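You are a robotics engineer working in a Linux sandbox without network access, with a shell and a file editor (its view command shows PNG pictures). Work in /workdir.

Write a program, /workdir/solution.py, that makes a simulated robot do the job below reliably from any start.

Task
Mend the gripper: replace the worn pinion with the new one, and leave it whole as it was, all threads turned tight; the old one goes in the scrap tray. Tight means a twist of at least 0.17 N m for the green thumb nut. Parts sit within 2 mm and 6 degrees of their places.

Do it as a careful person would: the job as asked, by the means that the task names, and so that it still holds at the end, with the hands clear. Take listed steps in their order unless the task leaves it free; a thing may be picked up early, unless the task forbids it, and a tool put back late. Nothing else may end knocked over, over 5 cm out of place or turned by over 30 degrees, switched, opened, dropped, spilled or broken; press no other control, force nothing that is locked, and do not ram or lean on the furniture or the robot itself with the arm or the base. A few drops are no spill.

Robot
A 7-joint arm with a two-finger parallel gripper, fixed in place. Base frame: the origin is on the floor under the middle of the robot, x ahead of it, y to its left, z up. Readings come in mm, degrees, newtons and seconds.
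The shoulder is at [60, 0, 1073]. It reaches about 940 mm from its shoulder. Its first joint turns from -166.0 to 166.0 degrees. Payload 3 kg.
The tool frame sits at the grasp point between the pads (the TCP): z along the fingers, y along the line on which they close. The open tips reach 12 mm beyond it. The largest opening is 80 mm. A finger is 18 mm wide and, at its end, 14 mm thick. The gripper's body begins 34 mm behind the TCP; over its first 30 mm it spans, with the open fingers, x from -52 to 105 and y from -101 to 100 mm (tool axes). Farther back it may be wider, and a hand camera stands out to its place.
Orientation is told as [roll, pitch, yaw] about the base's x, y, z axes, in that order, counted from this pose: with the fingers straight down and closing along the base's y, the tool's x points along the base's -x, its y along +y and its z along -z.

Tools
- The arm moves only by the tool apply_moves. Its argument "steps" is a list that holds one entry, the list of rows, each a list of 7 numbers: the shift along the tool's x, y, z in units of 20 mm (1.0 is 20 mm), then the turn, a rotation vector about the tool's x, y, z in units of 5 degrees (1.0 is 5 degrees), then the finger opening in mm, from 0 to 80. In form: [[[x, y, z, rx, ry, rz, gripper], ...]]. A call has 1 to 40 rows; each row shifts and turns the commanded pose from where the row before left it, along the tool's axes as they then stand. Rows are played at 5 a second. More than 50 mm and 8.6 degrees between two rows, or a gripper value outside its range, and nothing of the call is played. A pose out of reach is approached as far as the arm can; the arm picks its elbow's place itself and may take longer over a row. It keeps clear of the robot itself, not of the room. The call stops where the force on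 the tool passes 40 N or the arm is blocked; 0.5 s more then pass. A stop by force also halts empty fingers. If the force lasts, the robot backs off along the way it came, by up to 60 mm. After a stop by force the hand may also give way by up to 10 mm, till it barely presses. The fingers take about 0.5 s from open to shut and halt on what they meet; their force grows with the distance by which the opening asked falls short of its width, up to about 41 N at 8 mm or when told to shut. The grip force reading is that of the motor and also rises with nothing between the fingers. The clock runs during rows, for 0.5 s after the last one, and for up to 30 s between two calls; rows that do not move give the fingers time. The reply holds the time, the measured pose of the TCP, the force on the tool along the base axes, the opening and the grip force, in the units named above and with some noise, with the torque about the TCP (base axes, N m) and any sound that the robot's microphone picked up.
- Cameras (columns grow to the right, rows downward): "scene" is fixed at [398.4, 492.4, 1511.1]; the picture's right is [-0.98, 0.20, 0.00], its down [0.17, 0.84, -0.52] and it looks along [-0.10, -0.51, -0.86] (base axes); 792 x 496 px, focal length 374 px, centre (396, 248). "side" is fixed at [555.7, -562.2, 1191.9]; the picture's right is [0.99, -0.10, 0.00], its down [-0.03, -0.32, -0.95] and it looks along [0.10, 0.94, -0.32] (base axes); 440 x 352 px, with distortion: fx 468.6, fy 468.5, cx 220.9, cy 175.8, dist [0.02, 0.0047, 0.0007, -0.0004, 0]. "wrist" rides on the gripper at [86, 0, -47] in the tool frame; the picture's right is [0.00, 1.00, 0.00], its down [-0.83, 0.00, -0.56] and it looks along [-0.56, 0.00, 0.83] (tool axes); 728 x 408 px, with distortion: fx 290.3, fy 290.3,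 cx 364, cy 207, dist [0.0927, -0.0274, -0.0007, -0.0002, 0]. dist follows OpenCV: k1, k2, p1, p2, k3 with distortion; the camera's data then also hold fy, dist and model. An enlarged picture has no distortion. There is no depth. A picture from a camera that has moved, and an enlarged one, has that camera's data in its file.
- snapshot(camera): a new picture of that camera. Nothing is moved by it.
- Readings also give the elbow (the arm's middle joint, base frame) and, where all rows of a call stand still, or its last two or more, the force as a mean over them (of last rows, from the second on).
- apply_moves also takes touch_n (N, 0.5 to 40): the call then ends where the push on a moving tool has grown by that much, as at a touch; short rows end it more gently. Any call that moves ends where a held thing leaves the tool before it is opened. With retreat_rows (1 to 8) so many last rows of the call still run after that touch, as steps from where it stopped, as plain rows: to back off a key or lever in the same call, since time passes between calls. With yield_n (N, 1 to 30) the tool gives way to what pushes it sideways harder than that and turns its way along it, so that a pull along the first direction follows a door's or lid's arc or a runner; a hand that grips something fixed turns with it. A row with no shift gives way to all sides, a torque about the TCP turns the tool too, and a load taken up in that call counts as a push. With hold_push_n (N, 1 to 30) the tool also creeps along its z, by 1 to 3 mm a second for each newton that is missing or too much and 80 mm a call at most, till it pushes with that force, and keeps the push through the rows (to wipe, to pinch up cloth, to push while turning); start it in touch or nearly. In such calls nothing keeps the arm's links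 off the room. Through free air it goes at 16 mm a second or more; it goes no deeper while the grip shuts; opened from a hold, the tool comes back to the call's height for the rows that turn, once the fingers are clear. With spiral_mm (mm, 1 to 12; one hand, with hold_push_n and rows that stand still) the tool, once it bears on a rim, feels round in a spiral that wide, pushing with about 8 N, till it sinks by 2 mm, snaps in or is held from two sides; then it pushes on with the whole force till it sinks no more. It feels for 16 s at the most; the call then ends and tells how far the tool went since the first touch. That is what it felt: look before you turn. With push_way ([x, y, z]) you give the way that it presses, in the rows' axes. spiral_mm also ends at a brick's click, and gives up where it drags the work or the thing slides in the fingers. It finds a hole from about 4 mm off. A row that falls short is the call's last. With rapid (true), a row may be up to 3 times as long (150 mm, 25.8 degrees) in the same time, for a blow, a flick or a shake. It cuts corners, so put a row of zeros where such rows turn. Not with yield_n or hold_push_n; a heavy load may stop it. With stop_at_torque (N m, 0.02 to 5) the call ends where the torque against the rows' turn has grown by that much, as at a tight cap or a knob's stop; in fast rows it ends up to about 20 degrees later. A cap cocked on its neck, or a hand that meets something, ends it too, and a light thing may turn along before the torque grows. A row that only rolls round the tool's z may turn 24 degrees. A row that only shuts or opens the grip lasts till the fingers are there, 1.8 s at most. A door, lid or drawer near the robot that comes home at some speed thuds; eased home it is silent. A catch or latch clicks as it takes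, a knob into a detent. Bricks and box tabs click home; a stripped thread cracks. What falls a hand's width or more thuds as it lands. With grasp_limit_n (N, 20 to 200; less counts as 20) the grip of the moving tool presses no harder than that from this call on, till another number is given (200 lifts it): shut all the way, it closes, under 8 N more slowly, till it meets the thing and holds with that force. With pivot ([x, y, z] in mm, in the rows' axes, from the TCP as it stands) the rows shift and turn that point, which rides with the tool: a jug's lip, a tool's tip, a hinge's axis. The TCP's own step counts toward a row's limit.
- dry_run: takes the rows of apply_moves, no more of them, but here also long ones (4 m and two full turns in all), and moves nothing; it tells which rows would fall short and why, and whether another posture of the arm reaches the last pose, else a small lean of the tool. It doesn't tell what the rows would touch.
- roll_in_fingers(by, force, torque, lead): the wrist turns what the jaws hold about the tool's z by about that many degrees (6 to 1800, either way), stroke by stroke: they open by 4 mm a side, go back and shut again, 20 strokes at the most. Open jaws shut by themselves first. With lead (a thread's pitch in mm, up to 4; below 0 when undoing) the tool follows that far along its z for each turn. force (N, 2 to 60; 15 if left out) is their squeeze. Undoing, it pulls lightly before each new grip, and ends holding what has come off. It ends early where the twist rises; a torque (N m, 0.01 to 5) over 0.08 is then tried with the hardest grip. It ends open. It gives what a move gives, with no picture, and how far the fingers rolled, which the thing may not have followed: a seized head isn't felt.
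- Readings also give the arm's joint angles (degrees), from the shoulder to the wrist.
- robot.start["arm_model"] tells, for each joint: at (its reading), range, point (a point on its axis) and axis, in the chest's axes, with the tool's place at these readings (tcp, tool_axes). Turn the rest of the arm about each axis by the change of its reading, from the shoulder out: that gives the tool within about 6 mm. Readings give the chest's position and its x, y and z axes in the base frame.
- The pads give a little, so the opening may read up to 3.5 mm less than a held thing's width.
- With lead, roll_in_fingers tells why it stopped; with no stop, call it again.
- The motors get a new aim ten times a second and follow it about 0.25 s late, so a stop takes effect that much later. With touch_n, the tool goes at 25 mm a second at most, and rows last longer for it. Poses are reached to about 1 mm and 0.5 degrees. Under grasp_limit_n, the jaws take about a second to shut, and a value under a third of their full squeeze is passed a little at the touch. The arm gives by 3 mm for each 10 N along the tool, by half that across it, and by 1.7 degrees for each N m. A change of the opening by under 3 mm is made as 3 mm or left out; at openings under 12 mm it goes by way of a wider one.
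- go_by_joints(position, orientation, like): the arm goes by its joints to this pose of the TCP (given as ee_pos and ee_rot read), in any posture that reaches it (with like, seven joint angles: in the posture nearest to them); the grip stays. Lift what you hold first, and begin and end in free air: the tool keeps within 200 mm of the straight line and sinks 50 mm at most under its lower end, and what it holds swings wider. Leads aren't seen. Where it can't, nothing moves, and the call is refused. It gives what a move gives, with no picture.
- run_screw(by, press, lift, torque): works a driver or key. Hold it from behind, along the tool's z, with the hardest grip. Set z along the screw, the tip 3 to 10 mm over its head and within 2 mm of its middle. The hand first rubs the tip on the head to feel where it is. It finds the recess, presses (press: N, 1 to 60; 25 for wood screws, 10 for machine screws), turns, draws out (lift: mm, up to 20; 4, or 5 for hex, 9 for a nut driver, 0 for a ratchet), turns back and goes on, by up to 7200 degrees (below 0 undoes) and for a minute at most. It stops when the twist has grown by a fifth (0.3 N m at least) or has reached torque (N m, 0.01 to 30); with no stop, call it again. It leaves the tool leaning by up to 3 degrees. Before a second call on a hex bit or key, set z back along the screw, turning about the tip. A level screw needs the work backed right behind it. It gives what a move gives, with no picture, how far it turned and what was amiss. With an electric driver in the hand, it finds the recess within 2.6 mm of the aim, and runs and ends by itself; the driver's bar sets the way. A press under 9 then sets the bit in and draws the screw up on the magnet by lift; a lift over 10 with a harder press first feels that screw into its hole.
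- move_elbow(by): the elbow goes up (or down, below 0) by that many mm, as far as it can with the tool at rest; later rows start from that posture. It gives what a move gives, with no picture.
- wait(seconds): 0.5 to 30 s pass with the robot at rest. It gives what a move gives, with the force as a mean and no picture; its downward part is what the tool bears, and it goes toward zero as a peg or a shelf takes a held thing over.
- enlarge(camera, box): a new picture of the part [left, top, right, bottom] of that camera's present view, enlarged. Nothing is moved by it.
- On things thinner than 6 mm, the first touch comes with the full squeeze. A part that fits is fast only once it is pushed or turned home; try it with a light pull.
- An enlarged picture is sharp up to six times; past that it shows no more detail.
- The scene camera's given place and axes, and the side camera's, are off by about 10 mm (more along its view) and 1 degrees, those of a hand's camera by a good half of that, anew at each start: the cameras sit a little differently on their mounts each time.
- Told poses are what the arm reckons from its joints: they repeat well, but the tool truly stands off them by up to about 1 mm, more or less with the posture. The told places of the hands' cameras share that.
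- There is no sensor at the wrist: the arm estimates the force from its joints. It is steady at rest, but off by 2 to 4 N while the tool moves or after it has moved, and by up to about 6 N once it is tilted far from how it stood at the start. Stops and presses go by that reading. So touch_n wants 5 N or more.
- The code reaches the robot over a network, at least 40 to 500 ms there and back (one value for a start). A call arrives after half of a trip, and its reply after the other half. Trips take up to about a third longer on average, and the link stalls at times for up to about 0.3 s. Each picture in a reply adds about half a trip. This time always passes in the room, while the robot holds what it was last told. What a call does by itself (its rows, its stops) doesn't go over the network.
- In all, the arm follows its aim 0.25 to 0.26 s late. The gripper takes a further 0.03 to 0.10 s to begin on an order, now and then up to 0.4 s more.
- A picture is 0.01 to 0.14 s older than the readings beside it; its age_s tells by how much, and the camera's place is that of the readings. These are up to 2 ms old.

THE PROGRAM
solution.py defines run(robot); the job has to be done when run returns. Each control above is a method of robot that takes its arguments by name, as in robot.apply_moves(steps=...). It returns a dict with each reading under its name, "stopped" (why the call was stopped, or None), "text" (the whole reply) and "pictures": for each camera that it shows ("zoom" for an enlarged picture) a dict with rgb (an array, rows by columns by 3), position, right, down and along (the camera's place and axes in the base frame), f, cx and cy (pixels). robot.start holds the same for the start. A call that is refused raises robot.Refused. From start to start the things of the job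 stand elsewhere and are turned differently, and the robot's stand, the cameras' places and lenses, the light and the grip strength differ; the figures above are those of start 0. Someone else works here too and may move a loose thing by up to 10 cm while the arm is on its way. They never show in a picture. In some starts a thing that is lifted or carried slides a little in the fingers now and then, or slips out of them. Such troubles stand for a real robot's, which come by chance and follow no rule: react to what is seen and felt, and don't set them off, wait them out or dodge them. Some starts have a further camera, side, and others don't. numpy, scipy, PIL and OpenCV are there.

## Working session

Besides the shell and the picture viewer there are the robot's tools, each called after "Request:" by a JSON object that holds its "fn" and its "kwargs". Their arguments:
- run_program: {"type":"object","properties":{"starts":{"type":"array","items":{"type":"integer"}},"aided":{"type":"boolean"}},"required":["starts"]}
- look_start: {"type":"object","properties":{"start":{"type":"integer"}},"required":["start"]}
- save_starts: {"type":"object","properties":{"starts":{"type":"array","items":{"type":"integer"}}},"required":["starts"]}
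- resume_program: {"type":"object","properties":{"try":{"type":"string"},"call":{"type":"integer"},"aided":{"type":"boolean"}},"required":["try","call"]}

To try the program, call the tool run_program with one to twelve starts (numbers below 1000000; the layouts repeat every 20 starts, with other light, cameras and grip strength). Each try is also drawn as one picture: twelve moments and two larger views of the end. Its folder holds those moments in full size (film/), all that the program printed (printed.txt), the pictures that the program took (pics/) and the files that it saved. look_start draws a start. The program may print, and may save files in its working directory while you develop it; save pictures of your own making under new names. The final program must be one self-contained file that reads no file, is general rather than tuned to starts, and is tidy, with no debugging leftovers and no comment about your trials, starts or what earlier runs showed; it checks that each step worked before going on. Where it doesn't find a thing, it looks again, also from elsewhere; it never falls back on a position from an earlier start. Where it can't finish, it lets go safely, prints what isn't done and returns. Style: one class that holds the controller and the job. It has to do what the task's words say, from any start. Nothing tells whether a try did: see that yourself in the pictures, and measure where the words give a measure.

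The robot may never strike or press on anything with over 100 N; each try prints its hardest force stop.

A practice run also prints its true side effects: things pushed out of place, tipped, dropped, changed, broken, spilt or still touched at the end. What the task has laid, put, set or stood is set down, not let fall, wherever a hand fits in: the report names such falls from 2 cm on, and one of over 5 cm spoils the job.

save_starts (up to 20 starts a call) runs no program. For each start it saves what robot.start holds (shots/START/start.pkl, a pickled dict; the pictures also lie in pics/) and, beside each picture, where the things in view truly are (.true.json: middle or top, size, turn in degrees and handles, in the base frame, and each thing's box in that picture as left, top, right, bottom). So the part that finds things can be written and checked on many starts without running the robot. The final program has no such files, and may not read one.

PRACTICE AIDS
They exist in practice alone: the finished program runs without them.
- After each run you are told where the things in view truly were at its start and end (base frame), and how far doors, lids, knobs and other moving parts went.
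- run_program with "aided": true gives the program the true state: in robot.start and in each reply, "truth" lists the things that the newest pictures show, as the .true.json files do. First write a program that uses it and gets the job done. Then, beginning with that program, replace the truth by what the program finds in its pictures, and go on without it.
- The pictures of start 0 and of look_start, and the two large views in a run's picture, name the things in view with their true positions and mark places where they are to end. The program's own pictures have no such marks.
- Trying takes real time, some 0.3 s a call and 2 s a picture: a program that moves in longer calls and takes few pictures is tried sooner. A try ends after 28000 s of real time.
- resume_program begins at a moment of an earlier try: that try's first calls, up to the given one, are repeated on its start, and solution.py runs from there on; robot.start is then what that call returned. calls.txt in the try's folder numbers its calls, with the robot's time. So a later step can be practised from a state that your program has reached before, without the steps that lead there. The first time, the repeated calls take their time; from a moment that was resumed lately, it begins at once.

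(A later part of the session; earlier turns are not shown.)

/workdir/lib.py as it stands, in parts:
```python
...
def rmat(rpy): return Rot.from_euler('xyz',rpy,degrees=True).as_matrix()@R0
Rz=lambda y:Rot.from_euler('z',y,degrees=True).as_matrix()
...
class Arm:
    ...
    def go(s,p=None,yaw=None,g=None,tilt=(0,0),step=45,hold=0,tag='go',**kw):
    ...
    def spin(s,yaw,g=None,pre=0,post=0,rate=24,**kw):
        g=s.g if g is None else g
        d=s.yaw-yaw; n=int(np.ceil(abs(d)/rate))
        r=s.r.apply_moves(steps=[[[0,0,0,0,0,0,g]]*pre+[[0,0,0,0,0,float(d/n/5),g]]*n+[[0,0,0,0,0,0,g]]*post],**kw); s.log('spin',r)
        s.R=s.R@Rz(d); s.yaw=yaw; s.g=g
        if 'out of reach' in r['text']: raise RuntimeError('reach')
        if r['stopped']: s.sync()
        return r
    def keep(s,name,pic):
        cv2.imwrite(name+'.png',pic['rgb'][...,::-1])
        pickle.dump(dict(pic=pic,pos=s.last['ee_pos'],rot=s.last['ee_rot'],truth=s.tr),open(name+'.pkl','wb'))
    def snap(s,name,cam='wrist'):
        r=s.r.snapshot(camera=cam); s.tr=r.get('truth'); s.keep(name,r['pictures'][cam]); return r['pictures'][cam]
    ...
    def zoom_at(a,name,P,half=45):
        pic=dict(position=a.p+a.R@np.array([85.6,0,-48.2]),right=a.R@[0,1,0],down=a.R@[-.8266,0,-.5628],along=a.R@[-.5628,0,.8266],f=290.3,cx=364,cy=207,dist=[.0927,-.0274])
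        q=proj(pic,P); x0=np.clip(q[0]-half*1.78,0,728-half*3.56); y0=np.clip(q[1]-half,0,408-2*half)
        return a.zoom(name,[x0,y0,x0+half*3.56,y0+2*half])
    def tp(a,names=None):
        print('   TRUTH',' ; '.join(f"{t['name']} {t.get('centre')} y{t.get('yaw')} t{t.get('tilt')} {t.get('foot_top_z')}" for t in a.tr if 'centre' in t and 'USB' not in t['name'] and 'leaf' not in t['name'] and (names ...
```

View /workdir/v/a.png

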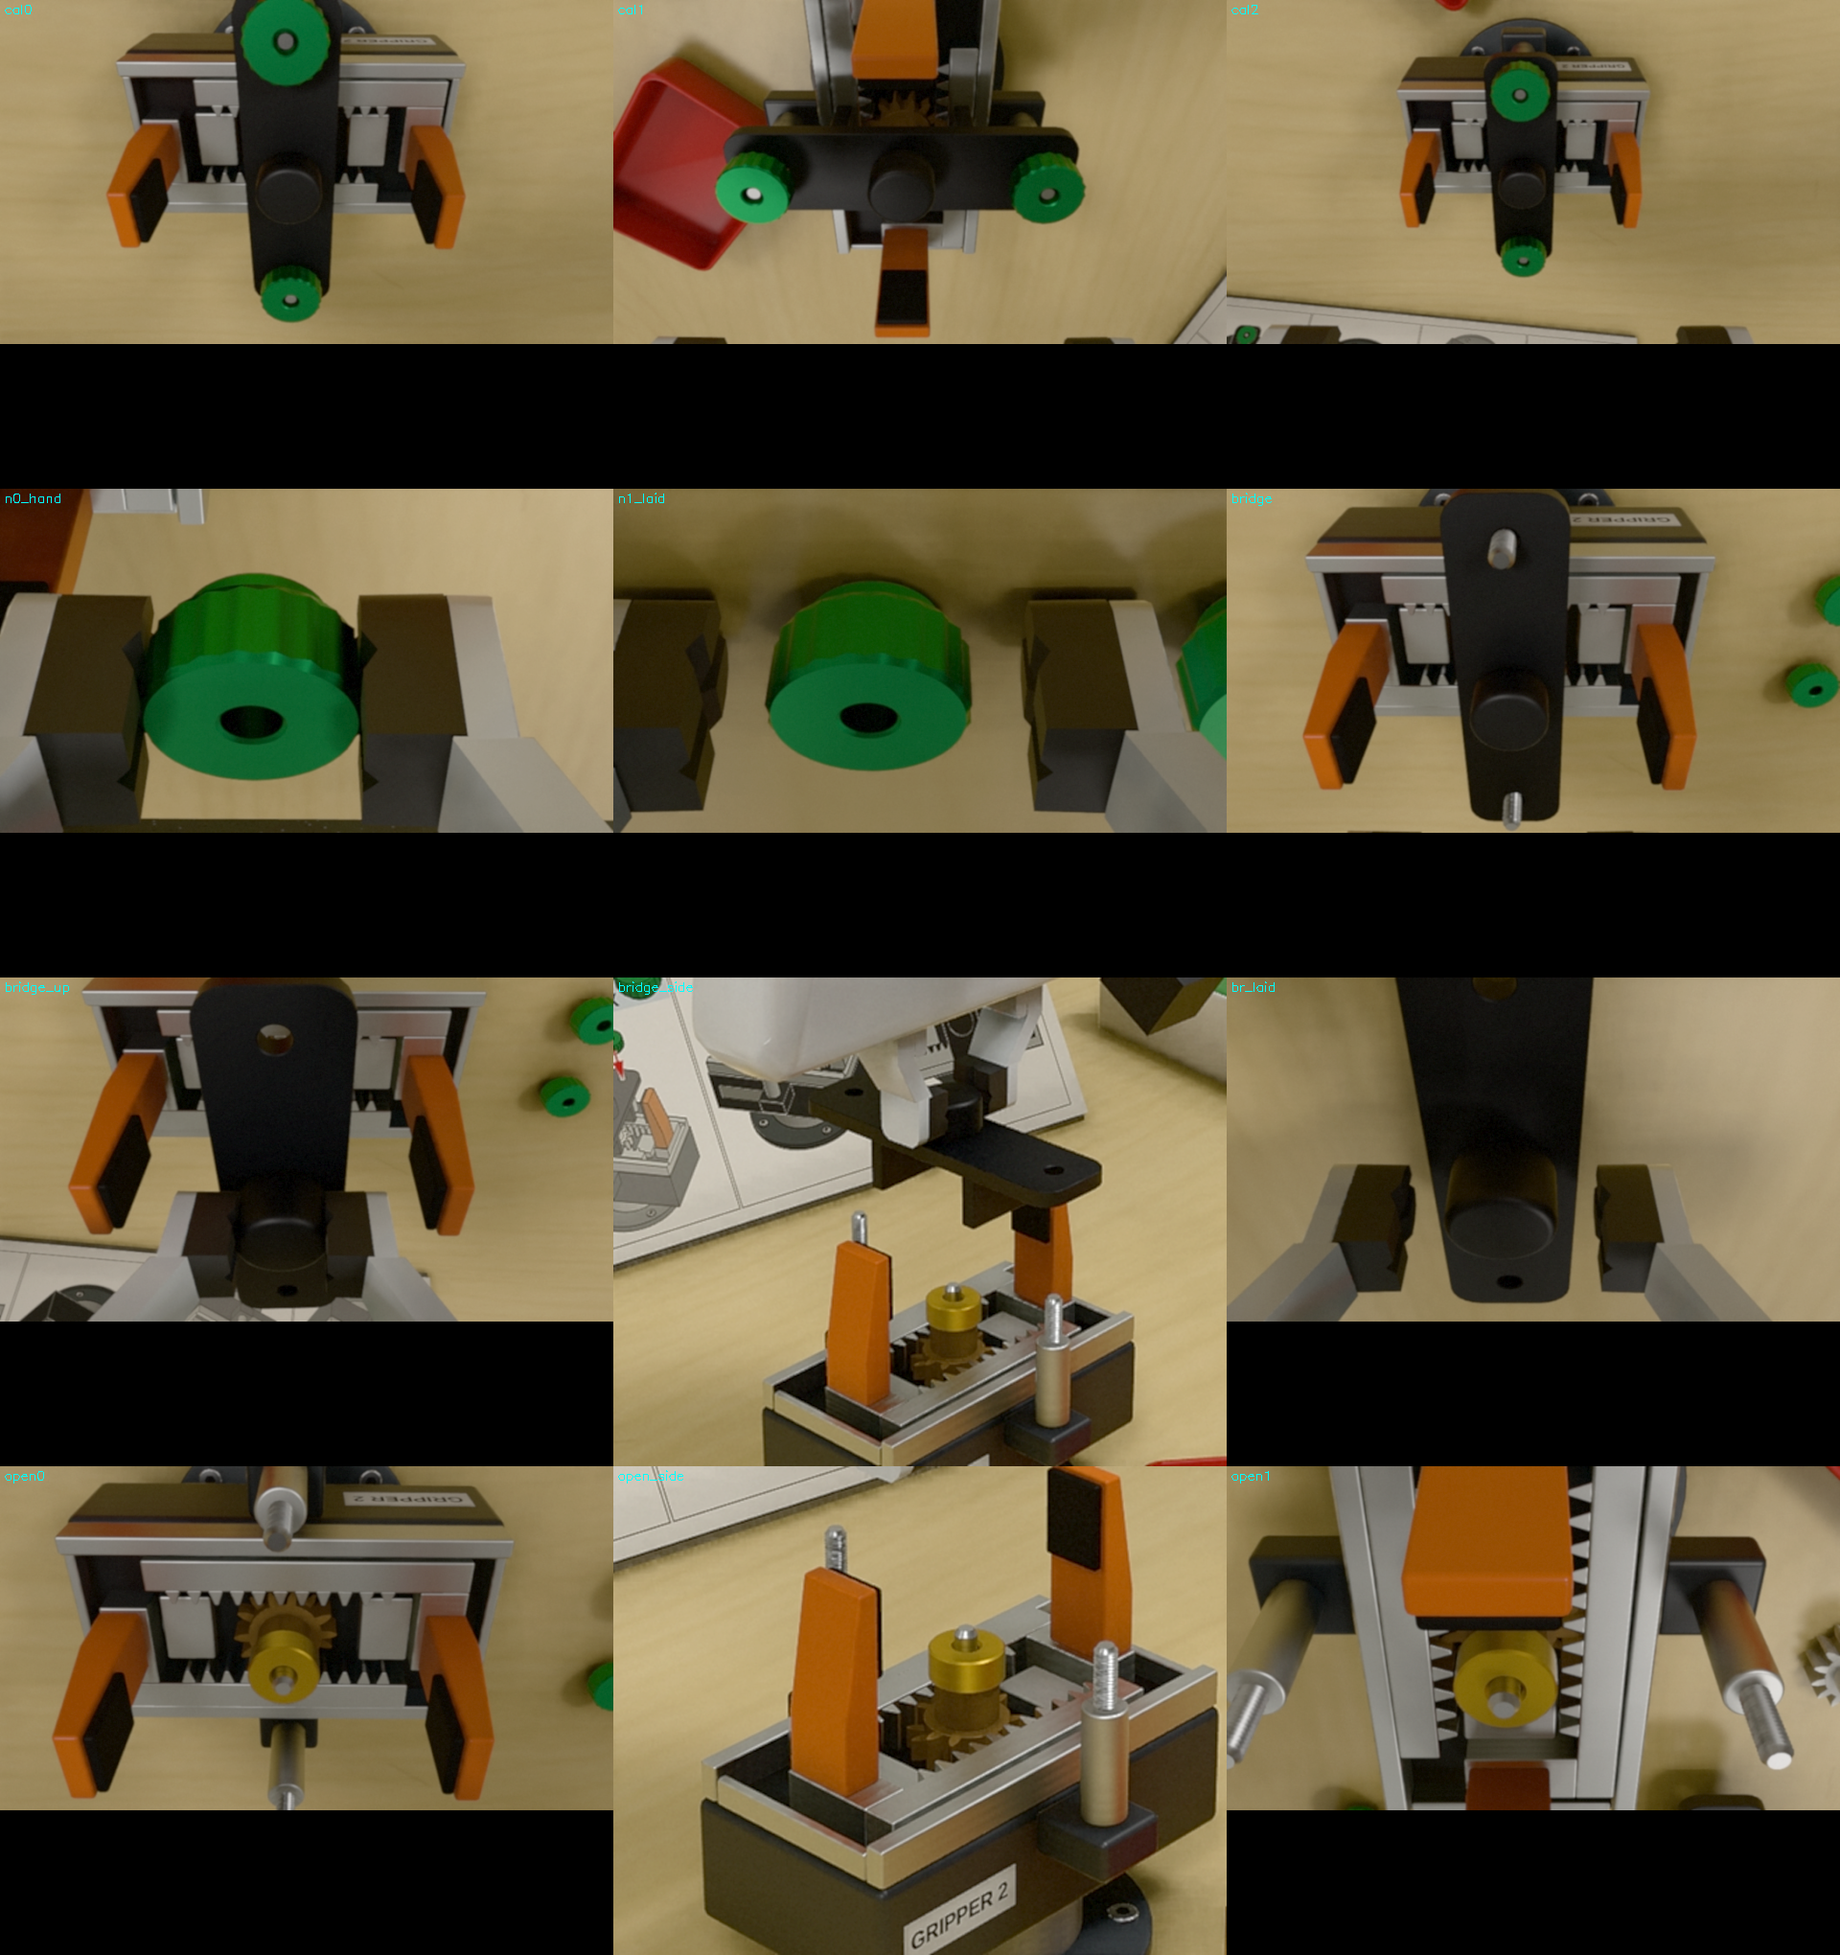

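View /workdir/v/b.png

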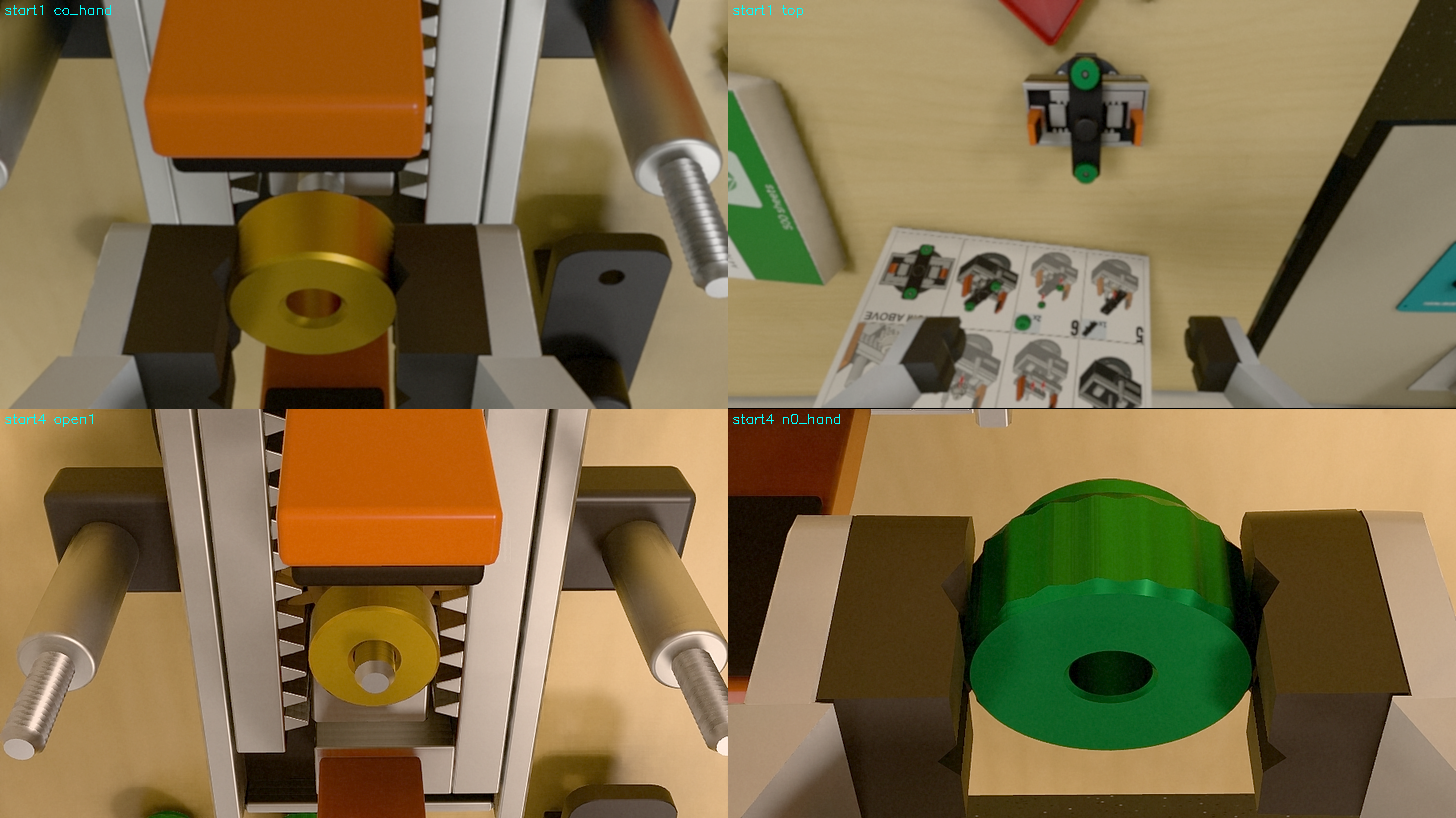

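```bash
cd /workdir; python3 - <<'EOF'
import pickle,numpy as np
from lib import *
for s in range(0,20,3):
    d=pickle.load(open(f'shots/{s}/start.pkl','rb')); p=d['pictures']['wrist']; R=rmat(d['ee_rot'])
    print(s,(R.T@(p['position']-d['ee_pos'])).round(1),(R.T@p['along']).round(4),(R.T@p['right']).round(4),p['f'],p['fy'],p['cx'],p['cy'],p['dist'],p['rgb'].shape)
EOF
cat > e7.py <<'EOF'
def run(robot):
    a=Arm(robot); a.tr=robot.start['truth']; a.keep('s0',robot.start['pictures']['wrist'])
    T=robot.start['truth']
    get=lambda n:[t for t in T if t['name']==n][0]
    b=get('gripper bridge'); c=np.array(b['centre']); yaw=b['yaw']+90; u=Rz(yaw)@[1,0,0]; v=Rz(yaw)@[0,1,0]
    az=np.degrees(np.arctan2(c[1],c[0]-60))
    at=lambda p,z:np.r_[p[:2],z]
    p0=a.p.copy()
    a.go(at(p0,1130),tilt=(0,-12)); a.snap('s1')
    a.go(at(p0+[70,0,0],1130),tilt=(0,-12)); a.snap('s2')
    a.go(at(c-u*190,1090),yaw); a.snap('over0')
    a.go(at(c-u*20,1090),yaw); a.snap('over1')
    for i,(dy,z,off,pitch) in enumerate([(0,980,10,0),(0,890,-10,0),(-90,900,0,0),(-90,890,-50,0),(90,900,0,0),(90,970,50,0),(160,900,-10,0)]):
        a.go(at(c+Rz(yaw+dy)@[off,0,0],z),yaw+dy); a.snap(f'cal{i}')
    a.go(at(c,850),yaw,g=0)
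    a.go(at(c,836),step=1,touch_n=5); a.go(hold=2); a.zoom_at('touch',at(c,835),80)
    a.go(at(c,900))
    p=get('pinion'); s=np.array(p['centre'])
    a.go(at(s+u*40,900),g=34); a.snap('pin0'); a.zoom_at('pin1',s,35)
    s=np.array(get('scrap')['top'])
    a.go(at(s,900)); a.snap('tray')
    n=c-u*48
    a.go(at(n,900),yaw); a.go(at(n,845));a.go(at(n,830),step=5); a.go(g=0); a.go(hold=2)
    def tw(d,n):
        for k in range(n):
            r=a.spin(a.yaw+d,post=2)
            print('TW',r['ee_rot'][2],r['moment'][2],[(t['yaw'],t['foot_top_z']) for t in r['truth'] if 'nut' in t['name']][:1],r.get('sound'))
    a.snap('grip')
    tw(3,8); tw(-3,20); tw(-10,3)
    a.go(g=34); a.snap('end'); a.tp(['nut'])
    a.go(at(n,900))
EOF
cat lib.py e7.py > solution.py
```

```text
0 [ 85.6   0.2 -48.2] [-0.5628  0.0011  0.8266] [-0.0011  1.     -0.0021] 290.3 290.3 364.0 207.0 [ 0.0927 -0.0274 -0.0007 -0.0002  0.    ] (408, 728, 3)
3 [ 85.6  -0.4 -47.8] [-0.5625  0.0021  0.8268] [ 0.002   1.     -0.0013] 290.3 290.3 364.0 207.0 [ 0.0927 -0.0274 -0.0007 -0.0002  0.    ] (408, 728, 3)
6 [ 85.9   0.2 -47.6] [-5.626e-01 -4.000e-04  8.267e-01] [-5.e-04  1.e+00  2.e-04] 290.3 290.3 364.0 207.0 [ 0.0927 -0.0274 -0.0007 -0.0002  0.    ] (408, 728, 3)
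9 [ 86.3   0.3 -48.3] [-5.604e-01 -6.000e-04  8.283e-01] [2.e-04 1.e+00 9.e-04] 290.3 290.3 364.0 207.0 [ 0.0927 -0.0274 -0.0007 -0.0002  0.    ] (408, 728, 3)
12 [ 85.7  -0.3 -47.8] [-0.5636  0.0013  0.826 ] [ 9.e-04  1.e+00 -9.e-04] 290.3 290.3 364.0 207.0 [ 0.0927 -0.0274 -0.0007 -0.0002  0.    ] (408, 728, 3)
15 [ 85.9  -0.3 -47.9] [-0.5628 -0.0009  0.8266] [0.     1.     0.0012] 290.3 290.3 364.0 207.0 [ 0.0927 -0.0274 -0.0007 -0.0002  0.    ] (408, 728, 3)
18 [ 85.9   0.1 -47.7] [-0.5626 -0.0011  0.8267] [-5.e-04  1.e+00  1.e-03] 290.3 290.3 364.0 207.0 [ 0.0927 -0.0274 -0.0007 -0.0002  0.    ] (408, 728, 3)
```

Request:
{"fn": "run_program", "kwargs": {"starts": [0,2,3,5,6,8,9,13,15,16,17,19], "aided": true}}

```text
start 0: the program crashed; ended at 42 s after 31 calls; force stops 0; side effects: none; picture: runs/010_start0/film.png
truly, at the start (base frame, mm): gripper jaw middle [752.0, 327.0, 811.0], turned -45.0 degrees; gripper jaw middle [726.0, 331.0, 811.0], turned 135.0 degrees; pinion middle [619.0, 256.0, 731.0], turned 42.0 degrees; gripper bridge middle [739.0, 329.0, 810.0], turned -45.0 degrees; green thumb nut middle [705.0, 295.0, 822.0], turned -45.0 degrees; green thumb nut middle [773.0, 363.0, 822.0], turned -45.0 degrees; worn pinion middle [739.0, 329.0, 789.0], turned -45.0 degrees; scrap top [909.0, 187.0, 724.0], turned -45.0 degrees
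truly, at the end (base frame, mm): gripper jaw middle [752.0, 327.0, 811.0], turned -45.0 degrees; gripper jaw middle [726.0, 331.0, 811.0], turned 135.0 degrees; pinion middle [619.0, 256.0, 731.0], turned 42.0 degrees; brass collar middle [739.0, 329.0, 804.0], turned -45.0 degrees; gripper bridge middle [739.0, 329.0, 810.0], turned -45.0 degrees; green thumb nut middle [705.0, 295.0, 822.0], turned -45.0 degrees; green thumb nut middle [773.0, 363.0, 822.0], turned -45.0 degrees; worn pinion middle [739.0, 329.0, 789.0], turned -45.0 degrees; scrap top [909.0, 187.0, 724.0], turned -45.0 degrees; scrap tray middle [909.0, 187.0, 734.0], turned -45.0 degrees; USB cable middle [884.0, -92.0, 722.0]; gripper leaflet middle [935.0, 566.0, 853.0], turned -61.0 degrees; ream of paper middle [1167.0, 64.0, 746.0], turned -145.0 degrees
-19.1]; joints allow a turn about the tool's z of: [150.0, -210.0]
go 38 | t: 34.3; ee_pos: [738.8, 328.9, 841.5]; ee_rot: [0.1, 0.2, 45.1]; contact_force: [0.4, -0.4, 0.6]; moment: [-0.05, 0.0, 0.12]; grip_width: 0.0; finger_force: 31.5; joint angles: [25.8, 53.3, 0.1, 70.8, -0.1, 56.1, -19.2]; joints allow a turn about the tool's z of: [150.0, -210.0]; stopped in row 13: the force on the tool changed by as much as was asked; the commanded pose now lies on the row's line, as far along as the tool got
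go 41 | t: 35.6; ee_pos: [738.9, 328.9, 841.5]; ee_rot: [0.1, 0.2, 45.1]; contact_force: [0.5, -0.4, 0.7]; mean force: [0.48, -0.37, 0.69]; moment: [-0.04, -0.03, 0.13]; grip_width: 0.0; finger_force: 31.8; joint angles: [25.8, 53.3, 0.1, 70.7, -0.1, 56.1, -19.2]; joints allow a turn about the tool's z of: [150.0, -210.0]
go 46 | t: 37.0; ee_pos: [738.9, 329.1, 899.6]; ee_rot: [0.0, 0.0, 45.1]; contact_force: [0.2, -1.7, -0.2]; moment: [0.19, -0.06, 0.05]; grip_width: 0.0; finger_force: 31.4; joint angles: [25.6, 48.2, 0.3, 71.0, -0.2, 60.8, -19.1]; joints allow a turn about the tool's z of: [150.0, -210.0]
go 48 | t: 38.4; ee_pos: [647.0, 284.5, 899.8]; ee_rot: [0.0, -0.1, 45.1]; contact_force: [1.5, -1.0, 0.0]; moment: [0.07, 0.04, 0.06]; grip_width: 34.0; finger_force: 0.0; joint angles: [25.2, 29.3, 0.7, 103.7, -0.4, 46.9, -19.0]; joints allow a turn about the tool's z of: [170.0, -220.0]
go 54 | t: 41.7; ee_pos: [838.6, 212.1, 900.2]; ee_rot: [0.0, -0.1, 45.1]; contact_force: [0.9, -1.5, 0.0]; moment: [0.06, -0.06, 0.05]; grip_width: 34.0; finger_force: 0.1; joint angles: [15.5, 73.4, -1.0, 25.3, 1.0, 81.1, -30.1]; out of reach, approached as far as the arm can: row 6 (row 6: the arm is stretched; short by 34.0 mm and 0.0 degrees); joints allow a turn about the tool's z of: [150.0, -180.0]
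Traceback (most recent call last):
  File "solution.py", line 80, in run
    a.go(at(s,900)); a.snap('tray')
    ~~~~^^^^^^^^^^^
  File "solution.py", line 35, in go
    if 'out of reach' in r['text'] or (r['stopped'] and not ('touch_n' in kw or 'stop_at_torque' in kw)): raise RuntimeError('stopped')
                                                                                                          ^^^^^^^^^^^^^^^^^^^^^^^^^^^^^
RuntimeError: stopped

start 2: the program ran to its end; ended at 107 s after 72 calls; force stops 0; side effects: none; picture: runs/010_start2/film.png
truly, at the start (base frame, mm): gripper jaw middle [563.0, -251.0, 811.0], turned -90.0 degrees; gripper jaw middle [547.0, -229.0, 811.0], turned 90.0 degrees; pinion middle [647.0, -331.0, 731.0], turned -71.0 degrees; gripper bridge middle [555.0, -240.0, 810.0], turned -90.0 degrees; green thumb nut middle [507.0, -240.0, 822.0], turned -90.0 degrees; green thumb nut middle [603.0, -240.0, 822.0], turned -90.0 degrees; worn pinion middle [555.0, -240.0, 789.0], turned -90.0 degrees; scrap top [435.0, -198.0, 724.0], turned 36.0 degrees; USB cable connector middle [306.0, -582.0, 723.0], turned 180.0 degrees; USB cable connector middle [365.0, -631.0, 723.0], turned 0.0 degrees; USB cable middle [360.0, -640.0, 722.0]
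truly, at the end (base frame, mm): gripper jaw middle [563.0, -251.0, 811.0], turned -90.0 degrees; gripper jaw middle [547.0, -229.0, 811.0], turned 90.0 degrees; pinion middle [647.0, -331.0, 731.0], turned -71.0 degrees; gripper bridge middle [555.0, -240.0, 810.0], turned -90.0 degrees; green thumb nut middle [507.0, -240.0, 822.0], turned -120.0 degrees; green thumb nut middle [603.0, -240.0, 822.0], turned -90.0 degrees; worn pinion middle [555.0, -240.0, 789.0], turned -90.0 degrees; scrap top [435.0, -198.0, 724.0], turned 36.0 degrees; scrap tray middle [435.0, -198.0, 734.0], turned 36.0 degrees; gripper leaflet middle [875.0, -261.0, 853.0], turned -98.0 degrees; USB cable connector middle [306.0, -582.0, 723.0], turned 180.0 degrees
04, -0.01, 0.22]; grip_width: 22.6; finger_force: 34.9; joint angles: [-39.3, 18.8, 10.2, 135.8, -7.6, 25.7, 10.0]; joints allow a turn about the tool's z of: [150.0, -250.0]
TW -32.9 0.22 [(-108.0, [816.0, 829.0])] None
spin 143 | t: 98.7; ee_pos: [506.8, -239.9, 829.2]; ee_rot: [0.0, -0.1, -35.8]; contact_force: [-0.7, 1.0, 1.8]; mean force: [-0.41, 0.98, 1.99]; moment: [-0.08, -0.01, 0.28]; grip_width: 22.6; finger_force: 35.3; joint angles: [-38.7, 18.8, 9.7, 135.8, -7.1, 25.7, 12.6]; joints allow a turn about the tool's z of: [150.0, -260.0]
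TW -35.8 0.28 [(-110.0, [816.0, 829.0])] None
spin 146 | t: 100.2; ee_pos: [506.8, -239.9, 829.2]; ee_rot: [0.0, -0.1, -45.9]; contact_force: [-1.2, 1.1, 2.7]; mean force: [-1.13, 0.89, 2.94]; moment: [-0.14, -0.08, 0.44]; grip_width: 22.6; finger_force: 34.8; joint angles: [-36.6, 18.7, 7.7, 135.9, -5.7, 25.6, 21.7]; joints allow a turn about the tool's z of: [140.0, -270.0]
TW -45.9 0.44 [(-117.0, [816.0, 829.0])] None
spin 149 | t: 101.7; ee_pos: [506.6, -239.8, 829.2]; ee_rot: [0.0, -0.1, -55.9]; contact_force: [0.3, -0.2, 3.2]; mean force: [0.05, 0.02, 3.28]; moment: [-0.03, 0.22, 0.44]; grip_width: 23.0; finger_force: 34.9; joint angles: [-36.8, 18.6, 7.9, 135.9, -5.9, 25.6, 32.0]; joints allow a turn about the tool's z of: [130.0, -280.0]
TW -55.9 0.44 [(-120.0, [816.0, 829.0])] None
spin 152 | t: 103.2; ee_pos: [506.6, -239.7, 829.2]; ee_rot: [0.0, -0.2, -66.0]; contact_force: [-0.6, -0.5, 2.4]; mean force: [-1.3, -0.31, 2.55]; moment: [0.14, 0.02, 0.06]; grip_width: 23.0; finger_force: 35.1; joint angles: [-34.6, 18.5, 5.9, 135.9, -4.6, 25.5, 41.1]; joints allow a turn about the tool's z of: [120.0, -290.0]
TW -66.0 0.06 [(-120.0, [816.0, 829.0])] None
go 154 | t: 104.5; ee_pos: [506.6, -239.8, 829.2]; ee_rot: [0.0, -0.2, -66.1]; contact_force: [-1.6, -0.8, 2.4]; mean force: [-1.43, -0.63, 2.38]; moment: [0.11, -0.03, 0.06]; grip_width: 33.8; finger_force: 0.1; joint angles: [-34.6, 18.5, 5.9, 135.9, -4.6, 25.5, 41.2]; joints allow a turn about the tool's z of: [120.0, -290.0]
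   TRUTH green thumb nut [507.0, -240.0, 822.0] y-120.0 t0 [816.0, 829.0] ; green thumb nut [603.0, -240.0, 822.0] y-90.0 t0 [816.0, 829.0]
go 157 | t: 106.5; ee_pos: [506.2, -239.3, 900.3]; ee_rot: [0.0, -0.2, -66.0]; contact_force: [-1.2, -1.1, 2.9]; moment: [0.11, -0.02, -0.07]; grip_width: 33.8; finger_force: 0.2; joint angles: [-34.9, 8.7, 6.6, 136.2, -1.9, 35.0, 39.2]; joints allow a turn about the tool's z of: [80.0, -290.0]

start 3: the program ran to its end; ended at 80 s after 72 calls; force stops 0; side effects: none; picture: runs/010_start3/film.png
truly, at the start (base frame, mm): gripper jaw middle [575.0, 362.0, 811.0], turned -45.0 degrees; gripper jaw middle [549.0, 366.0, 811.0], turned 135.0 degrees; pinion middle [514.0, 511.0, 731.0], turned 136.0 degrees; brass collar middle [562.0, 364.0, 804.0], turned -45.0 degrees; gripper bridge middle [562.0, 364.0, 810.0], turned -45.0 degrees; green thumb nut middle [528.0, 330.0, 822.0], turned -45.0 degrees; green thumb nut middle [596.0, 398.0, 822.0], turned -45.0 degrees; worn pinion middle [562.0, 364.0, 789.0], turned -45.0 degrees; scrap top [493.0, 251.0, 724.0], turned 3.0 degrees; scrap tray middle [493.0, 251.0, 734.0], turned 3.0 degrees
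truly, at the end (base frame, mm): gripper jaw middle [575.0, 362.0, 811.0], turned -45.0 degrees; gripper jaw middle [549.0, 366.0, 811.0], turned 135.0 degrees; pinion middle [514.0, 511.0, 731.0], turned 136.0 degrees; brass collar middle [562.0, 364.0, 804.0], turned -45.0 degrees; gripper bridge middle [562.0, 364.0, 810.0], turned -45.0 degrees; green thumb nut middle [528.0, 330.0, 822.0], turned -76.0 degrees; green thumb nut middle [596.0, 398.0, 822.0], turned -45.0 degrees; worn pinion middle [562.0, 364.0, 789.0], turned -45.0 degrees; scrap top [493.0, 251.0, 724.0], turned 3.0 degrees; scrap tray middle [493.0, 251.0, 734.0], turned 3.0 degrees; gripper leaflet middle [648.0, 599.0, 853.0], turned -45.0 degrees; USB cable connector middle [629.0, -53.0, 723.0], turned -135.0 degrees
-2.27, 1.18]; moment: [0.18, -0.07, 0.21]; grip_width: 22.5; finger_force: 38.7; joint angles: [53.5, 27.5, -17.8, 121.8, 15.7, 32.8, 12.1]; joints allow a turn about the tool's z of: [130.0, -270.0]
TW 12.2 0.21 [(-63.0, [816.0, 829.0])] None
spin 113 | t: 74.8; ee_pos: [528.2, 330.0, 829.8]; ee_rot: [0.1, 0.1, 9.4]; contact_force: [0.3, -1.8, 2.4]; mean force: [0.99, -1.54, 1.92]; moment: [0.2, -0.16, 0.15]; grip_width: 22.5; finger_force: 38.9; joint angles: [54.1, 27.6, -18.4, 121.8, 15.9, 32.9, 14.9]; joints allow a turn about the tool's z of: [130.0, -270.0]
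TW 9.4 0.15 [(-65.0, [816.0, 829.0])] None
spin 115 | t: 75.9; ee_pos: [528.1, 329.9, 829.8]; ee_rot: [0.0, 0.0, -0.6]; contact_force: [-0.3, 0.2, 1.1]; mean force: [-1.15, -1.03, 1.38]; moment: [0.06, -0.24, 0.29]; grip_width: 22.5; finger_force: 39.7; joint angles: [55.9, 27.9, -20.1, 121.8, 17.3, 33.0, 24.0]; joints allow a turn about the tool's z of: [120.0, -280.0]
TW -0.6 0.29 [(-73.0, [816.0, 829.0])] None
spin 117 | t: 77.0; ee_pos: [528.1, 329.9, 829.8]; ee_rot: [0.1, 0.3, -10.7]; contact_force: [0.9, 1.0, 0.3]; mean force: [-0.26, 0.16, 0.51]; moment: [-0.1, -0.04, 0.35]; grip_width: 22.8; finger_force: 39.2; joint angles: [57.4, 28.2, -21.6, 121.6, 19.0, 33.5, 32.8]; joints allow a turn about the tool's z of: [110.0, -290.0]
TW -10.7 0.35 [(-76.0, [816.0, 829.0])] None
spin 118 | t: 78.2; ee_pos: [528.2, 329.8, 829.9]; ee_rot: [-0.1, 0.2, -21.0]; contact_force: [1.7, -0.9, 1.6]; mean force: [1.08, -0.55, 1.57]; moment: [0.28, -0.08, -0.03]; grip_width: 22.8; finger_force: 38.7; joint angles: [59.2, 28.6, -23.5, 121.5, 20.4, 33.8, 42.2]; joints allow a turn about the tool's z of: [100.0, -300.0]
TW -21.0 -0.03 [(-76.0, [816.0, 829.0])] None
go 119 | t: 79.1; ee_pos: [528.2, 329.8, 829.8]; ee_rot: [0.0, 0.2, -21.0]; contact_force: [0.7, -0.7, 1.4]; mean force: [0.85, -0.74, 1.46]; moment: [0.15, -0.02, -0.03]; grip_width: 33.8; finger_force: 0.2; joint angles: [59.2, 28.6, -23.4, 121.5, 20.4, 33.8, 42.2]; joints allow a turn about the tool's z of: [100.0, -300.0]
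   TRUTH green thumb nut [528.0, 330.0, 822.0] y-76.0 t0 [816.0, 829.0] ; green thumb nut [596.0, 398.0, 822.0] y-45.0 t0 [816.0, 829.0]
go 122 | t: 80.2; ee_pos: [527.7, 329.7, 899.4]; ee_rot: [-0.1, 0.2, -21.0]; contact_force: [-0.3, 0.0, 1.1]; moment: [-0.02, 0.0, -0.01]; grip_width: 33.8; finger_force: 0.1; joint angles: [61.9, 20.0, -27.1, 122.0, 14.0, 41.1, 46.5]; joints allow a turn about the tool's z of: [100.0, -270.0]

start 5: the program ran to its end; ended at 92 s after 72 calls; force stops 0; side effects: none; picture: runs/010_start5/film.png
truly, at the start (base frame, mm): gripper jaw middle [611.0, 397.0, 811.0], turned -45.0 degrees; gripper jaw middle [584.0, 402.0, 811.0], turned 135.0 degrees; pinion middle [610.0, 190.0, 731.0], turned 158.0 degrees; brass collar middle [598.0, 400.0, 804.0], turned -45.0 degrees; gripper bridge middle [598.0, 400.0, 810.0], turned -45.0 degrees; green thumb nut middle [564.0, 366.0, 822.0], turned -45.0 degrees; green thumb nut middle [631.0, 433.0, 822.0], turned -45.0 degrees; worn pinion middle [598.0, 400.0, 789.0], turned -45.0 degrees; scrap top [767.0, 258.0, 724.0], turned -45.0 degrees
truly, at the end (base frame, mm): gripper jaw middle [611.0, 397.0, 811.0], turned -45.0 degrees; gripper jaw middle [584.0, 402.0, 811.0], turned 135.0 degrees; pinion middle [610.0, 190.0, 731.0], turned 158.0 degrees; brass collar middle [598.0, 400.0, 804.0], turned -45.0 degrees; gripper bridge middle [598.0, 400.0, 810.0], turned -45.0 degrees; green thumb nut middle [564.0, 366.0, 822.0], turned -76.0 degrees; green thumb nut middle [631.0, 433.0, 822.0], turned -45.0 degrees; worn pinion middle [598.0, 400.0, 789.0], turned -45.0 degrees; scrap top [767.0, 258.0, 724.0], turned -45.0 degrees; gripper leaflet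 middle [701.0, 566.0, 853.0], turned -40.0 degrees; scrap tray middle [767.0, 258.0, 734.0], turned -45.0 degrees; USB cable connector middle [664.0, -18.0, 723.0], turned -135.0 degrees
 -0.14, 1.62]; moment: [-0.05, -0.06, 0.12]; grip_width: 22.3; finger_force: 39.1; joint angles: [49.8, 33.5, -14.2, 110.5, 12.8, 37.4, 15.3]; joints allow a turn about the tool's z of: [130.0, -260.0]
TW 12.3 0.12 [(-62.0, [816.0, 829.0])] None
spin 126 | t: 85.4; ee_pos: [565.0, 365.7, 829.9]; ee_rot: [0.0, -0.1, 9.6]; contact_force: [1.0, -0.1, 1.1]; mean force: [0.58, -0.72, 1.2]; moment: [-0.11, 0.03, 0.34]; grip_width: 22.3; finger_force: 39.4; joint angles: [50.2, 33.6, -14.7, 110.5, 13.2, 37.5, 17.8]; joints allow a turn about the tool's z of: [120.0, -270.0]
TW 9.6 0.34 [(-65.0, [816.0, 829.0])] None
spin 129 | t: 86.8; ee_pos: [565.3, 365.5, 829.9]; ee_rot: [0.0, -0.1, -0.5]; contact_force: [0.0, -1.5, -0.4]; mean force: [-0.31, -1.63, 0.42]; moment: [-0.23, 0.1, 0.42]; grip_width: 22.7; finger_force: 39.2; joint angles: [51.9, 33.9, -16.4, 110.4, 14.8, 37.7, 26.8]; joints allow a turn about the tool's z of: [110.0, -280.0]
TW -0.5 0.42 [(-72.0, [816.0, 829.0])] None
spin 131 | t: 88.1; ee_pos: [564.5, 365.3, 829.9]; ee_rot: [0.0, -0.1, -10.5]; contact_force: [-1.0, -2.9, 1.9]; mean force: [-0.56, -2.77, 1.15]; moment: [-0.09, 0.08, 0.3]; grip_width: 22.7; finger_force: 39.2; joint angles: [53.6, 34.1, -18.2, 110.5, 16.3, 37.9, 35.8]; joints allow a turn about the tool's z of: [100.0, -290.0]
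TW -10.5 0.3 [(-76.0, [816.0, 829.0])] None
spin 133 | t: 89.4; ee_pos: [564.4, 365.0, 829.7]; ee_rot: [0.0, -0.1, -20.8]; contact_force: [-0.1, -2.0, 1.0]; mean force: [-0.2, -2.53, 1.27]; moment: [-0.08, 0.1, 0.18]; grip_width: 23.0; finger_force: 38.9; joint angles: [55.2, 34.4, -19.9, 110.4, 18.0, 38.2, 45.0]; joints allow a turn about the tool's z of: [90.0, -300.0]
TW -20.8 0.18 [(-76.0, [816.0, 829.0])] None
go 134 | t: 90.4; ee_pos: [564.5, 366.2, 829.9]; ee_rot: [0.0, -0.1, -20.9]; contact_force: [-0.8, 0.8, 1.3]; mean force: [-0.66, 0.02, 1.3]; moment: [-0.17, -0.04, 0.0]; grip_width: 33.8; finger_force: 0.1; joint angles: [55.3, 34.5, -19.9, 110.2, 18.0, 38.3, 45.2]; joints allow a turn about the tool's z of: [90.0, -300.0]
   TRUTH green thumb nut [564.0, 366.0, 822.0] y-76.0 t0 [816.0, 829.0] ; green thumb nut [631.0, 433.0, 822.0] y-45.0 t0 [816.0, 829.0]
go 136 | t: 91.8; ee_pos: [564.2, 365.7, 899.5]; ee_rot: [0.0, -0.1, -20.9]; contact_force: [0.1, 0.0, -0.7]; moment: [-0.01, 0.07, 0.01]; grip_width: 33.8; finger_force: 0.1; joint angles: [57.0, 26.9, -22.3, 110.6, 13.9, 45.1, 47.8]; joints allow a turn about the tool's z of: [90.0, -300.0]

start 6: the program ran to its end; ended at 97 s after 72 calls; force stops 0; side effects: none; picture: runs/010_start6/film.png
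truly, at the start (base frame, mm): gripper jaw middle [575.0, 433.0, 811.0], turned -45.0 degrees; gripper jaw middle [549.0, 437.0, 811.0], turned 135.0 degrees; pinion middle [316.0, 413.0, 731.0], turned 52.0 degrees; gripper bridge middle [562.0, 435.0, 810.0], turned -45.0 degrees; green thumb nut middle [528.0, 401.0, 822.0], turned -45.0 degrees; green thumb nut middle [596.0, 469.0, 822.0], turned -45.0 degrees; worn pinion middle [562.0, 435.0, 789.0], turned -45.0 degrees; scrap top [666.0, 356.0, 724.0], turned 136.0 degrees
truly, at the end (base frame, mm): gripper jaw middle [575.0, 433.0, 811.0], turned -45.0 degrees; gripper jaw middle [549.0, 437.0, 811.0], turned 135.0 degrees; pinion middle [316.0, 413.0, 731.0], turned 52.0 degrees; gripper bridge middle [562.0, 435.0, 810.0], turned -45.0 degrees; green thumb nut middle [528.0, 401.0, 822.0], turned -77.0 degrees; green thumb nut middle [596.0, 469.0, 822.0], turned -45.0 degrees; worn pinion middle [562.0, 435.0, 789.0], turned -45.0 degrees; scrap top [666.0, 356.0, 724.0], turned 136.0 degrees; scrap tray middle [666.0, 356.0, 734.0], turned 136.0 degrees; gripper leaflet middle [776.0, 481.0, 853.0], turned -45.0 degrees; USB cable connector middle [629.0, 17.0, 723.0], turned -135.0 degrees
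[-0.15, 0.34, 1.27]; moment: [-0.02, -0.05, 0.18]; grip_width: 22.5; finger_force: 41.9; joint angles: [57.7, 33.1, -17.5, 111.9, 15.8, 37.4, 18.0]; joints allow a turn about the tool's z of: [120.0, -270.0]
TW 12.2 0.18 [(-63.0, [816.0, 829.0])] None
spin 130 | t: 89.3; ee_pos: [528.1, 401.0, 830.2]; ee_rot: [0.0, 0.1, 9.3]; contact_force: [0.1, -0.1, -0.2]; mean force: [-0.43, -0.86, 0.22]; moment: [-0.14, 0.01, 0.22]; grip_width: 22.5; finger_force: 42.2; joint angles: [58.2, 33.2, -18.0, 111.9, 16.3, 37.4, 20.6]; joints allow a turn about the tool's z of: [120.0, -270.0]
TW 9.3 0.22 [(-65.0, [816.0, 829.0])] None
spin 132 | t: 90.7; ee_pos: [528.1, 401.0, 830.2]; ee_rot: [0.0, 0.1, -0.6]; contact_force: [0.9, -1.1, -0.4]; mean force: [0.27, -1.6, -0.03]; moment: [0.11, 0.12, 0.33]; grip_width: 22.5; finger_force: 41.9; joint angles: [59.7, 33.5, -19.6, 111.9, 17.8, 37.6, 29.5]; joints allow a turn about the tool's z of: [110.0, -280.0]
TW -0.6 0.33 [(-72.0, [816.0, 829.0])] None
spin 134 | t: 92.2; ee_pos: [528.1, 401.1, 830.2]; ee_rot: [0.0, 0.2, -10.5]; contact_force: [0.5, 2.8, 0.5]; mean force: [-0.51, 1.36, 0.78]; moment: [0.13, 0.09, 0.17]; grip_width: 22.8; finger_force: 42.1; joint angles: [61.3, 33.8, -21.2, 111.7, 19.4, 38.0, 38.4]; joints allow a turn about the tool's z of: [100.0, -290.0]
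TW -10.5 0.17 [(-77.0, [816.0, 829.0])] None
spin 136 | t: 93.5; ee_pos: [528.5, 401.1, 830.2]; ee_rot: [0.0, 0.2, -21.0]; contact_force: [0.3, -0.4, 1.4]; mean force: [1.09, 0.61, 0.39]; moment: [0.01, 0.0, -0.04]; grip_width: 22.8; finger_force: 41.7; joint angles: [62.9, 34.2, -23.0, 111.6, 21.0, 38.3, 47.8]; joints allow a turn about the tool's z of: [90.0, -300.0]
TW -21.0 -0.04 [(-77.0, [816.0, 829.0])] None
go 138 | t: 94.8; ee_pos: [528.4, 401.0, 830.1]; ee_rot: [0.0, 0.2, -21.0]; contact_force: [0.7, -0.2, 0.1]; mean force: [0.91, -0.01, 0.25]; moment: [0.02, 0.06, -0.03]; grip_width: 33.9; finger_force: 0.2; joint angles: [62.9, 34.3, -23.0, 111.6, 21.0, 38.3, 47.8]; joints allow a turn about the tool's z of: [90.0, -300.0]
   TRUTH green thumb nut [528.0, 401.0, 822.0] y-77.0 t0 [816.0, 829.0] ; green thumb nut [596.0, 469.0, 822.0] y-45.0 t0 [816.0, 829.0]
go 140 | t: 96.4; ee_pos: [528.0, 400.3, 900.2]; ee_rot: [-0.1, 0.1, -21.0]; contact_force: [0.2, -2.2, 0.7]; moment: [0.09, 0.19, 0.02]; grip_width: 33.9; finger_force: 0.1; joint angles: [65.0, 26.5, -25.9, 112.0, 16.1, 45.1, 51.0]; joints allow a turn about the tool's z of: [90.0, -300.0]

start 8: the program ran to its end; ended at 91 s after 72 calls; force stops 0; side effects: none; picture: runs/010_start8/film.png
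truly, at the start (base frame, mm): gripper jaw middle [611.0, 256.0, 811.0], turned -45.0 degrees; gripper jaw middle [584.0, 261.0, 811.0], turned 135.0 degrees; pinion middle [379.0, 297.0, 731.0], turned 8.0 degrees; gripper bridge middle [597.0, 258.0, 810.0], turned -45.0 degrees; green thumb nut middle [564.0, 224.0, 822.0], turned -45.0 degrees; green thumb nut middle [631.0, 292.0, 822.0], turned -45.0 degrees; worn pinion middle [597.0, 258.0, 789.0], turned -45.0 degrees; scrap top [521.0, 178.0, 727.0], turned -162.0 degrees
truly, at the end (base frame, mm): gripper jaw middle [611.0, 256.0, 811.0], turned -45.0 degrees; gripper jaw middle [584.0, 261.0, 811.0], turned 135.0 degrees; pinion middle [379.0, 297.0, 731.0], turned 8.0 degrees; gripper bridge middle [597.0, 258.0, 810.0], turned -45.0 degrees; green thumb nut middle [564.0, 224.0, 822.0], turned -76.0 degrees; green thumb nut middle [631.0, 292.0, 822.0], turned -45.0 degrees; worn pinion middle [597.0, 258.0, 789.0], turned -45.0 degrees; scrap top [521.0, 178.0, 727.0], turned -162.0 degrees; scrap tray middle [520.0, 177.0, 737.0], turned -162.0 degrees; gripper leaflet middle [730.0, 461.0, 853.0], turned -25.0 degrees; USB cable connector middle [664.0, -159.0, 723.0], turned -135.0 degrees
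, -0.65]; moment: [-0.04, 0.32, 0.23]; grip_width: 22.4; finger_force: 40.1; joint angles: [67.1, 31.9, -41.5, 124.9, 36.7, 35.8, -13.3]; joints allow a turn about the tool's z of: [150.0, -260.0]
TW 12.4 0.23 [(-62.0, [816.0, 829.0])] None
spin 129 | t: 84.7; ee_pos: [564.0, 224.3, 829.6]; ee_rot: [0.0, -0.1, 9.2]; contact_force: [-0.2, 1.2, -1.0]; mean force: [0.54, 1.18, -0.68]; moment: [-0.09, 0.06, 0.17]; grip_width: 22.4; finger_force: 39.4; joint angles: [67.6, 32.1, -42.0, 124.8, 37.2, 36.0, -10.4]; joints allow a turn about the tool's z of: [140.0, -260.0]
TW 9.2 0.17 [(-65.0, [816.0, 829.0])] None
spin 131 | t: 86.0; ee_pos: [563.9, 224.2, 829.6]; ee_rot: [0.0, -0.1, -0.7]; contact_force: [1.1, -1.7, -1.0]; mean force: [0.8, -1.59, -0.96]; moment: [0.06, 0.25, 0.24]; grip_width: 22.4; finger_force: 39.9; joint angles: [68.9, 32.8, -43.4, 124.7, 38.6, 36.5, -1.4]; joints allow a turn about the tool's z of: [130.0, -270.0]
TW -0.7 0.24 [(-73.0, [816.0, 829.0])] None
spin 133 | t: 87.3; ee_pos: [563.9, 224.2, 829.6]; ee_rot: [0.0, -0.2, -10.7]; contact_force: [1.9, 0.0, -1.4]; mean force: [0.81, 0.28, -1.03]; moment: [0.04, 0.02, 0.24]; grip_width: 22.8; finger_force: 40.2; joint angles: [71.3, 34.2, -45.8, 124.5, 41.1, 37.5, 7.0]; joints allow a turn about the tool's z of: [120.0, -280.0]
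TW -10.7 0.24 [(-76.0, [816.0, 829.0])] None
spin 135 | t: 88.6; ee_pos: [563.4, 224.2, 829.7]; ee_rot: [0.0, -0.2, -20.9]; contact_force: [-0.8, 0.1, -0.5]; mean force: [0.05, -0.21, -0.52]; moment: [0.13, -0.03, 0.01]; grip_width: 22.8; finger_force: 40.3; joint angles: [72.7, 35.0, -47.2, 124.3, 42.5, 38.2, 16.4]; joints allow a turn about the tool's z of: [110.0, -290.0]
TW -20.9 0.01 [(-76.0, [816.0, 829.0])] None
go 136 | t: 89.8; ee_pos: [563.5, 224.2, 829.7]; ee_rot: [0.0, -0.2, -20.9]; contact_force: [0.4, 0.5, -0.7]; mean force: [0.18, 0.54, -0.71]; moment: [0.05, 0.02, -0.01]; grip_width: 33.8; finger_force: 0.1; joint angles: [72.7, 35.0, -47.2, 124.3, 42.5, 38.1, 16.4]; joints allow a turn about the tool's z of: [110.0, -290.0]
   TRUTH green thumb nut [564.0, 224.0, 822.0] y-76.0 t0 [816.0, 829.0] ; green thumb nut [631.0, 292.0, 822.0] y-45.0 t0 [816.0, 829.0]
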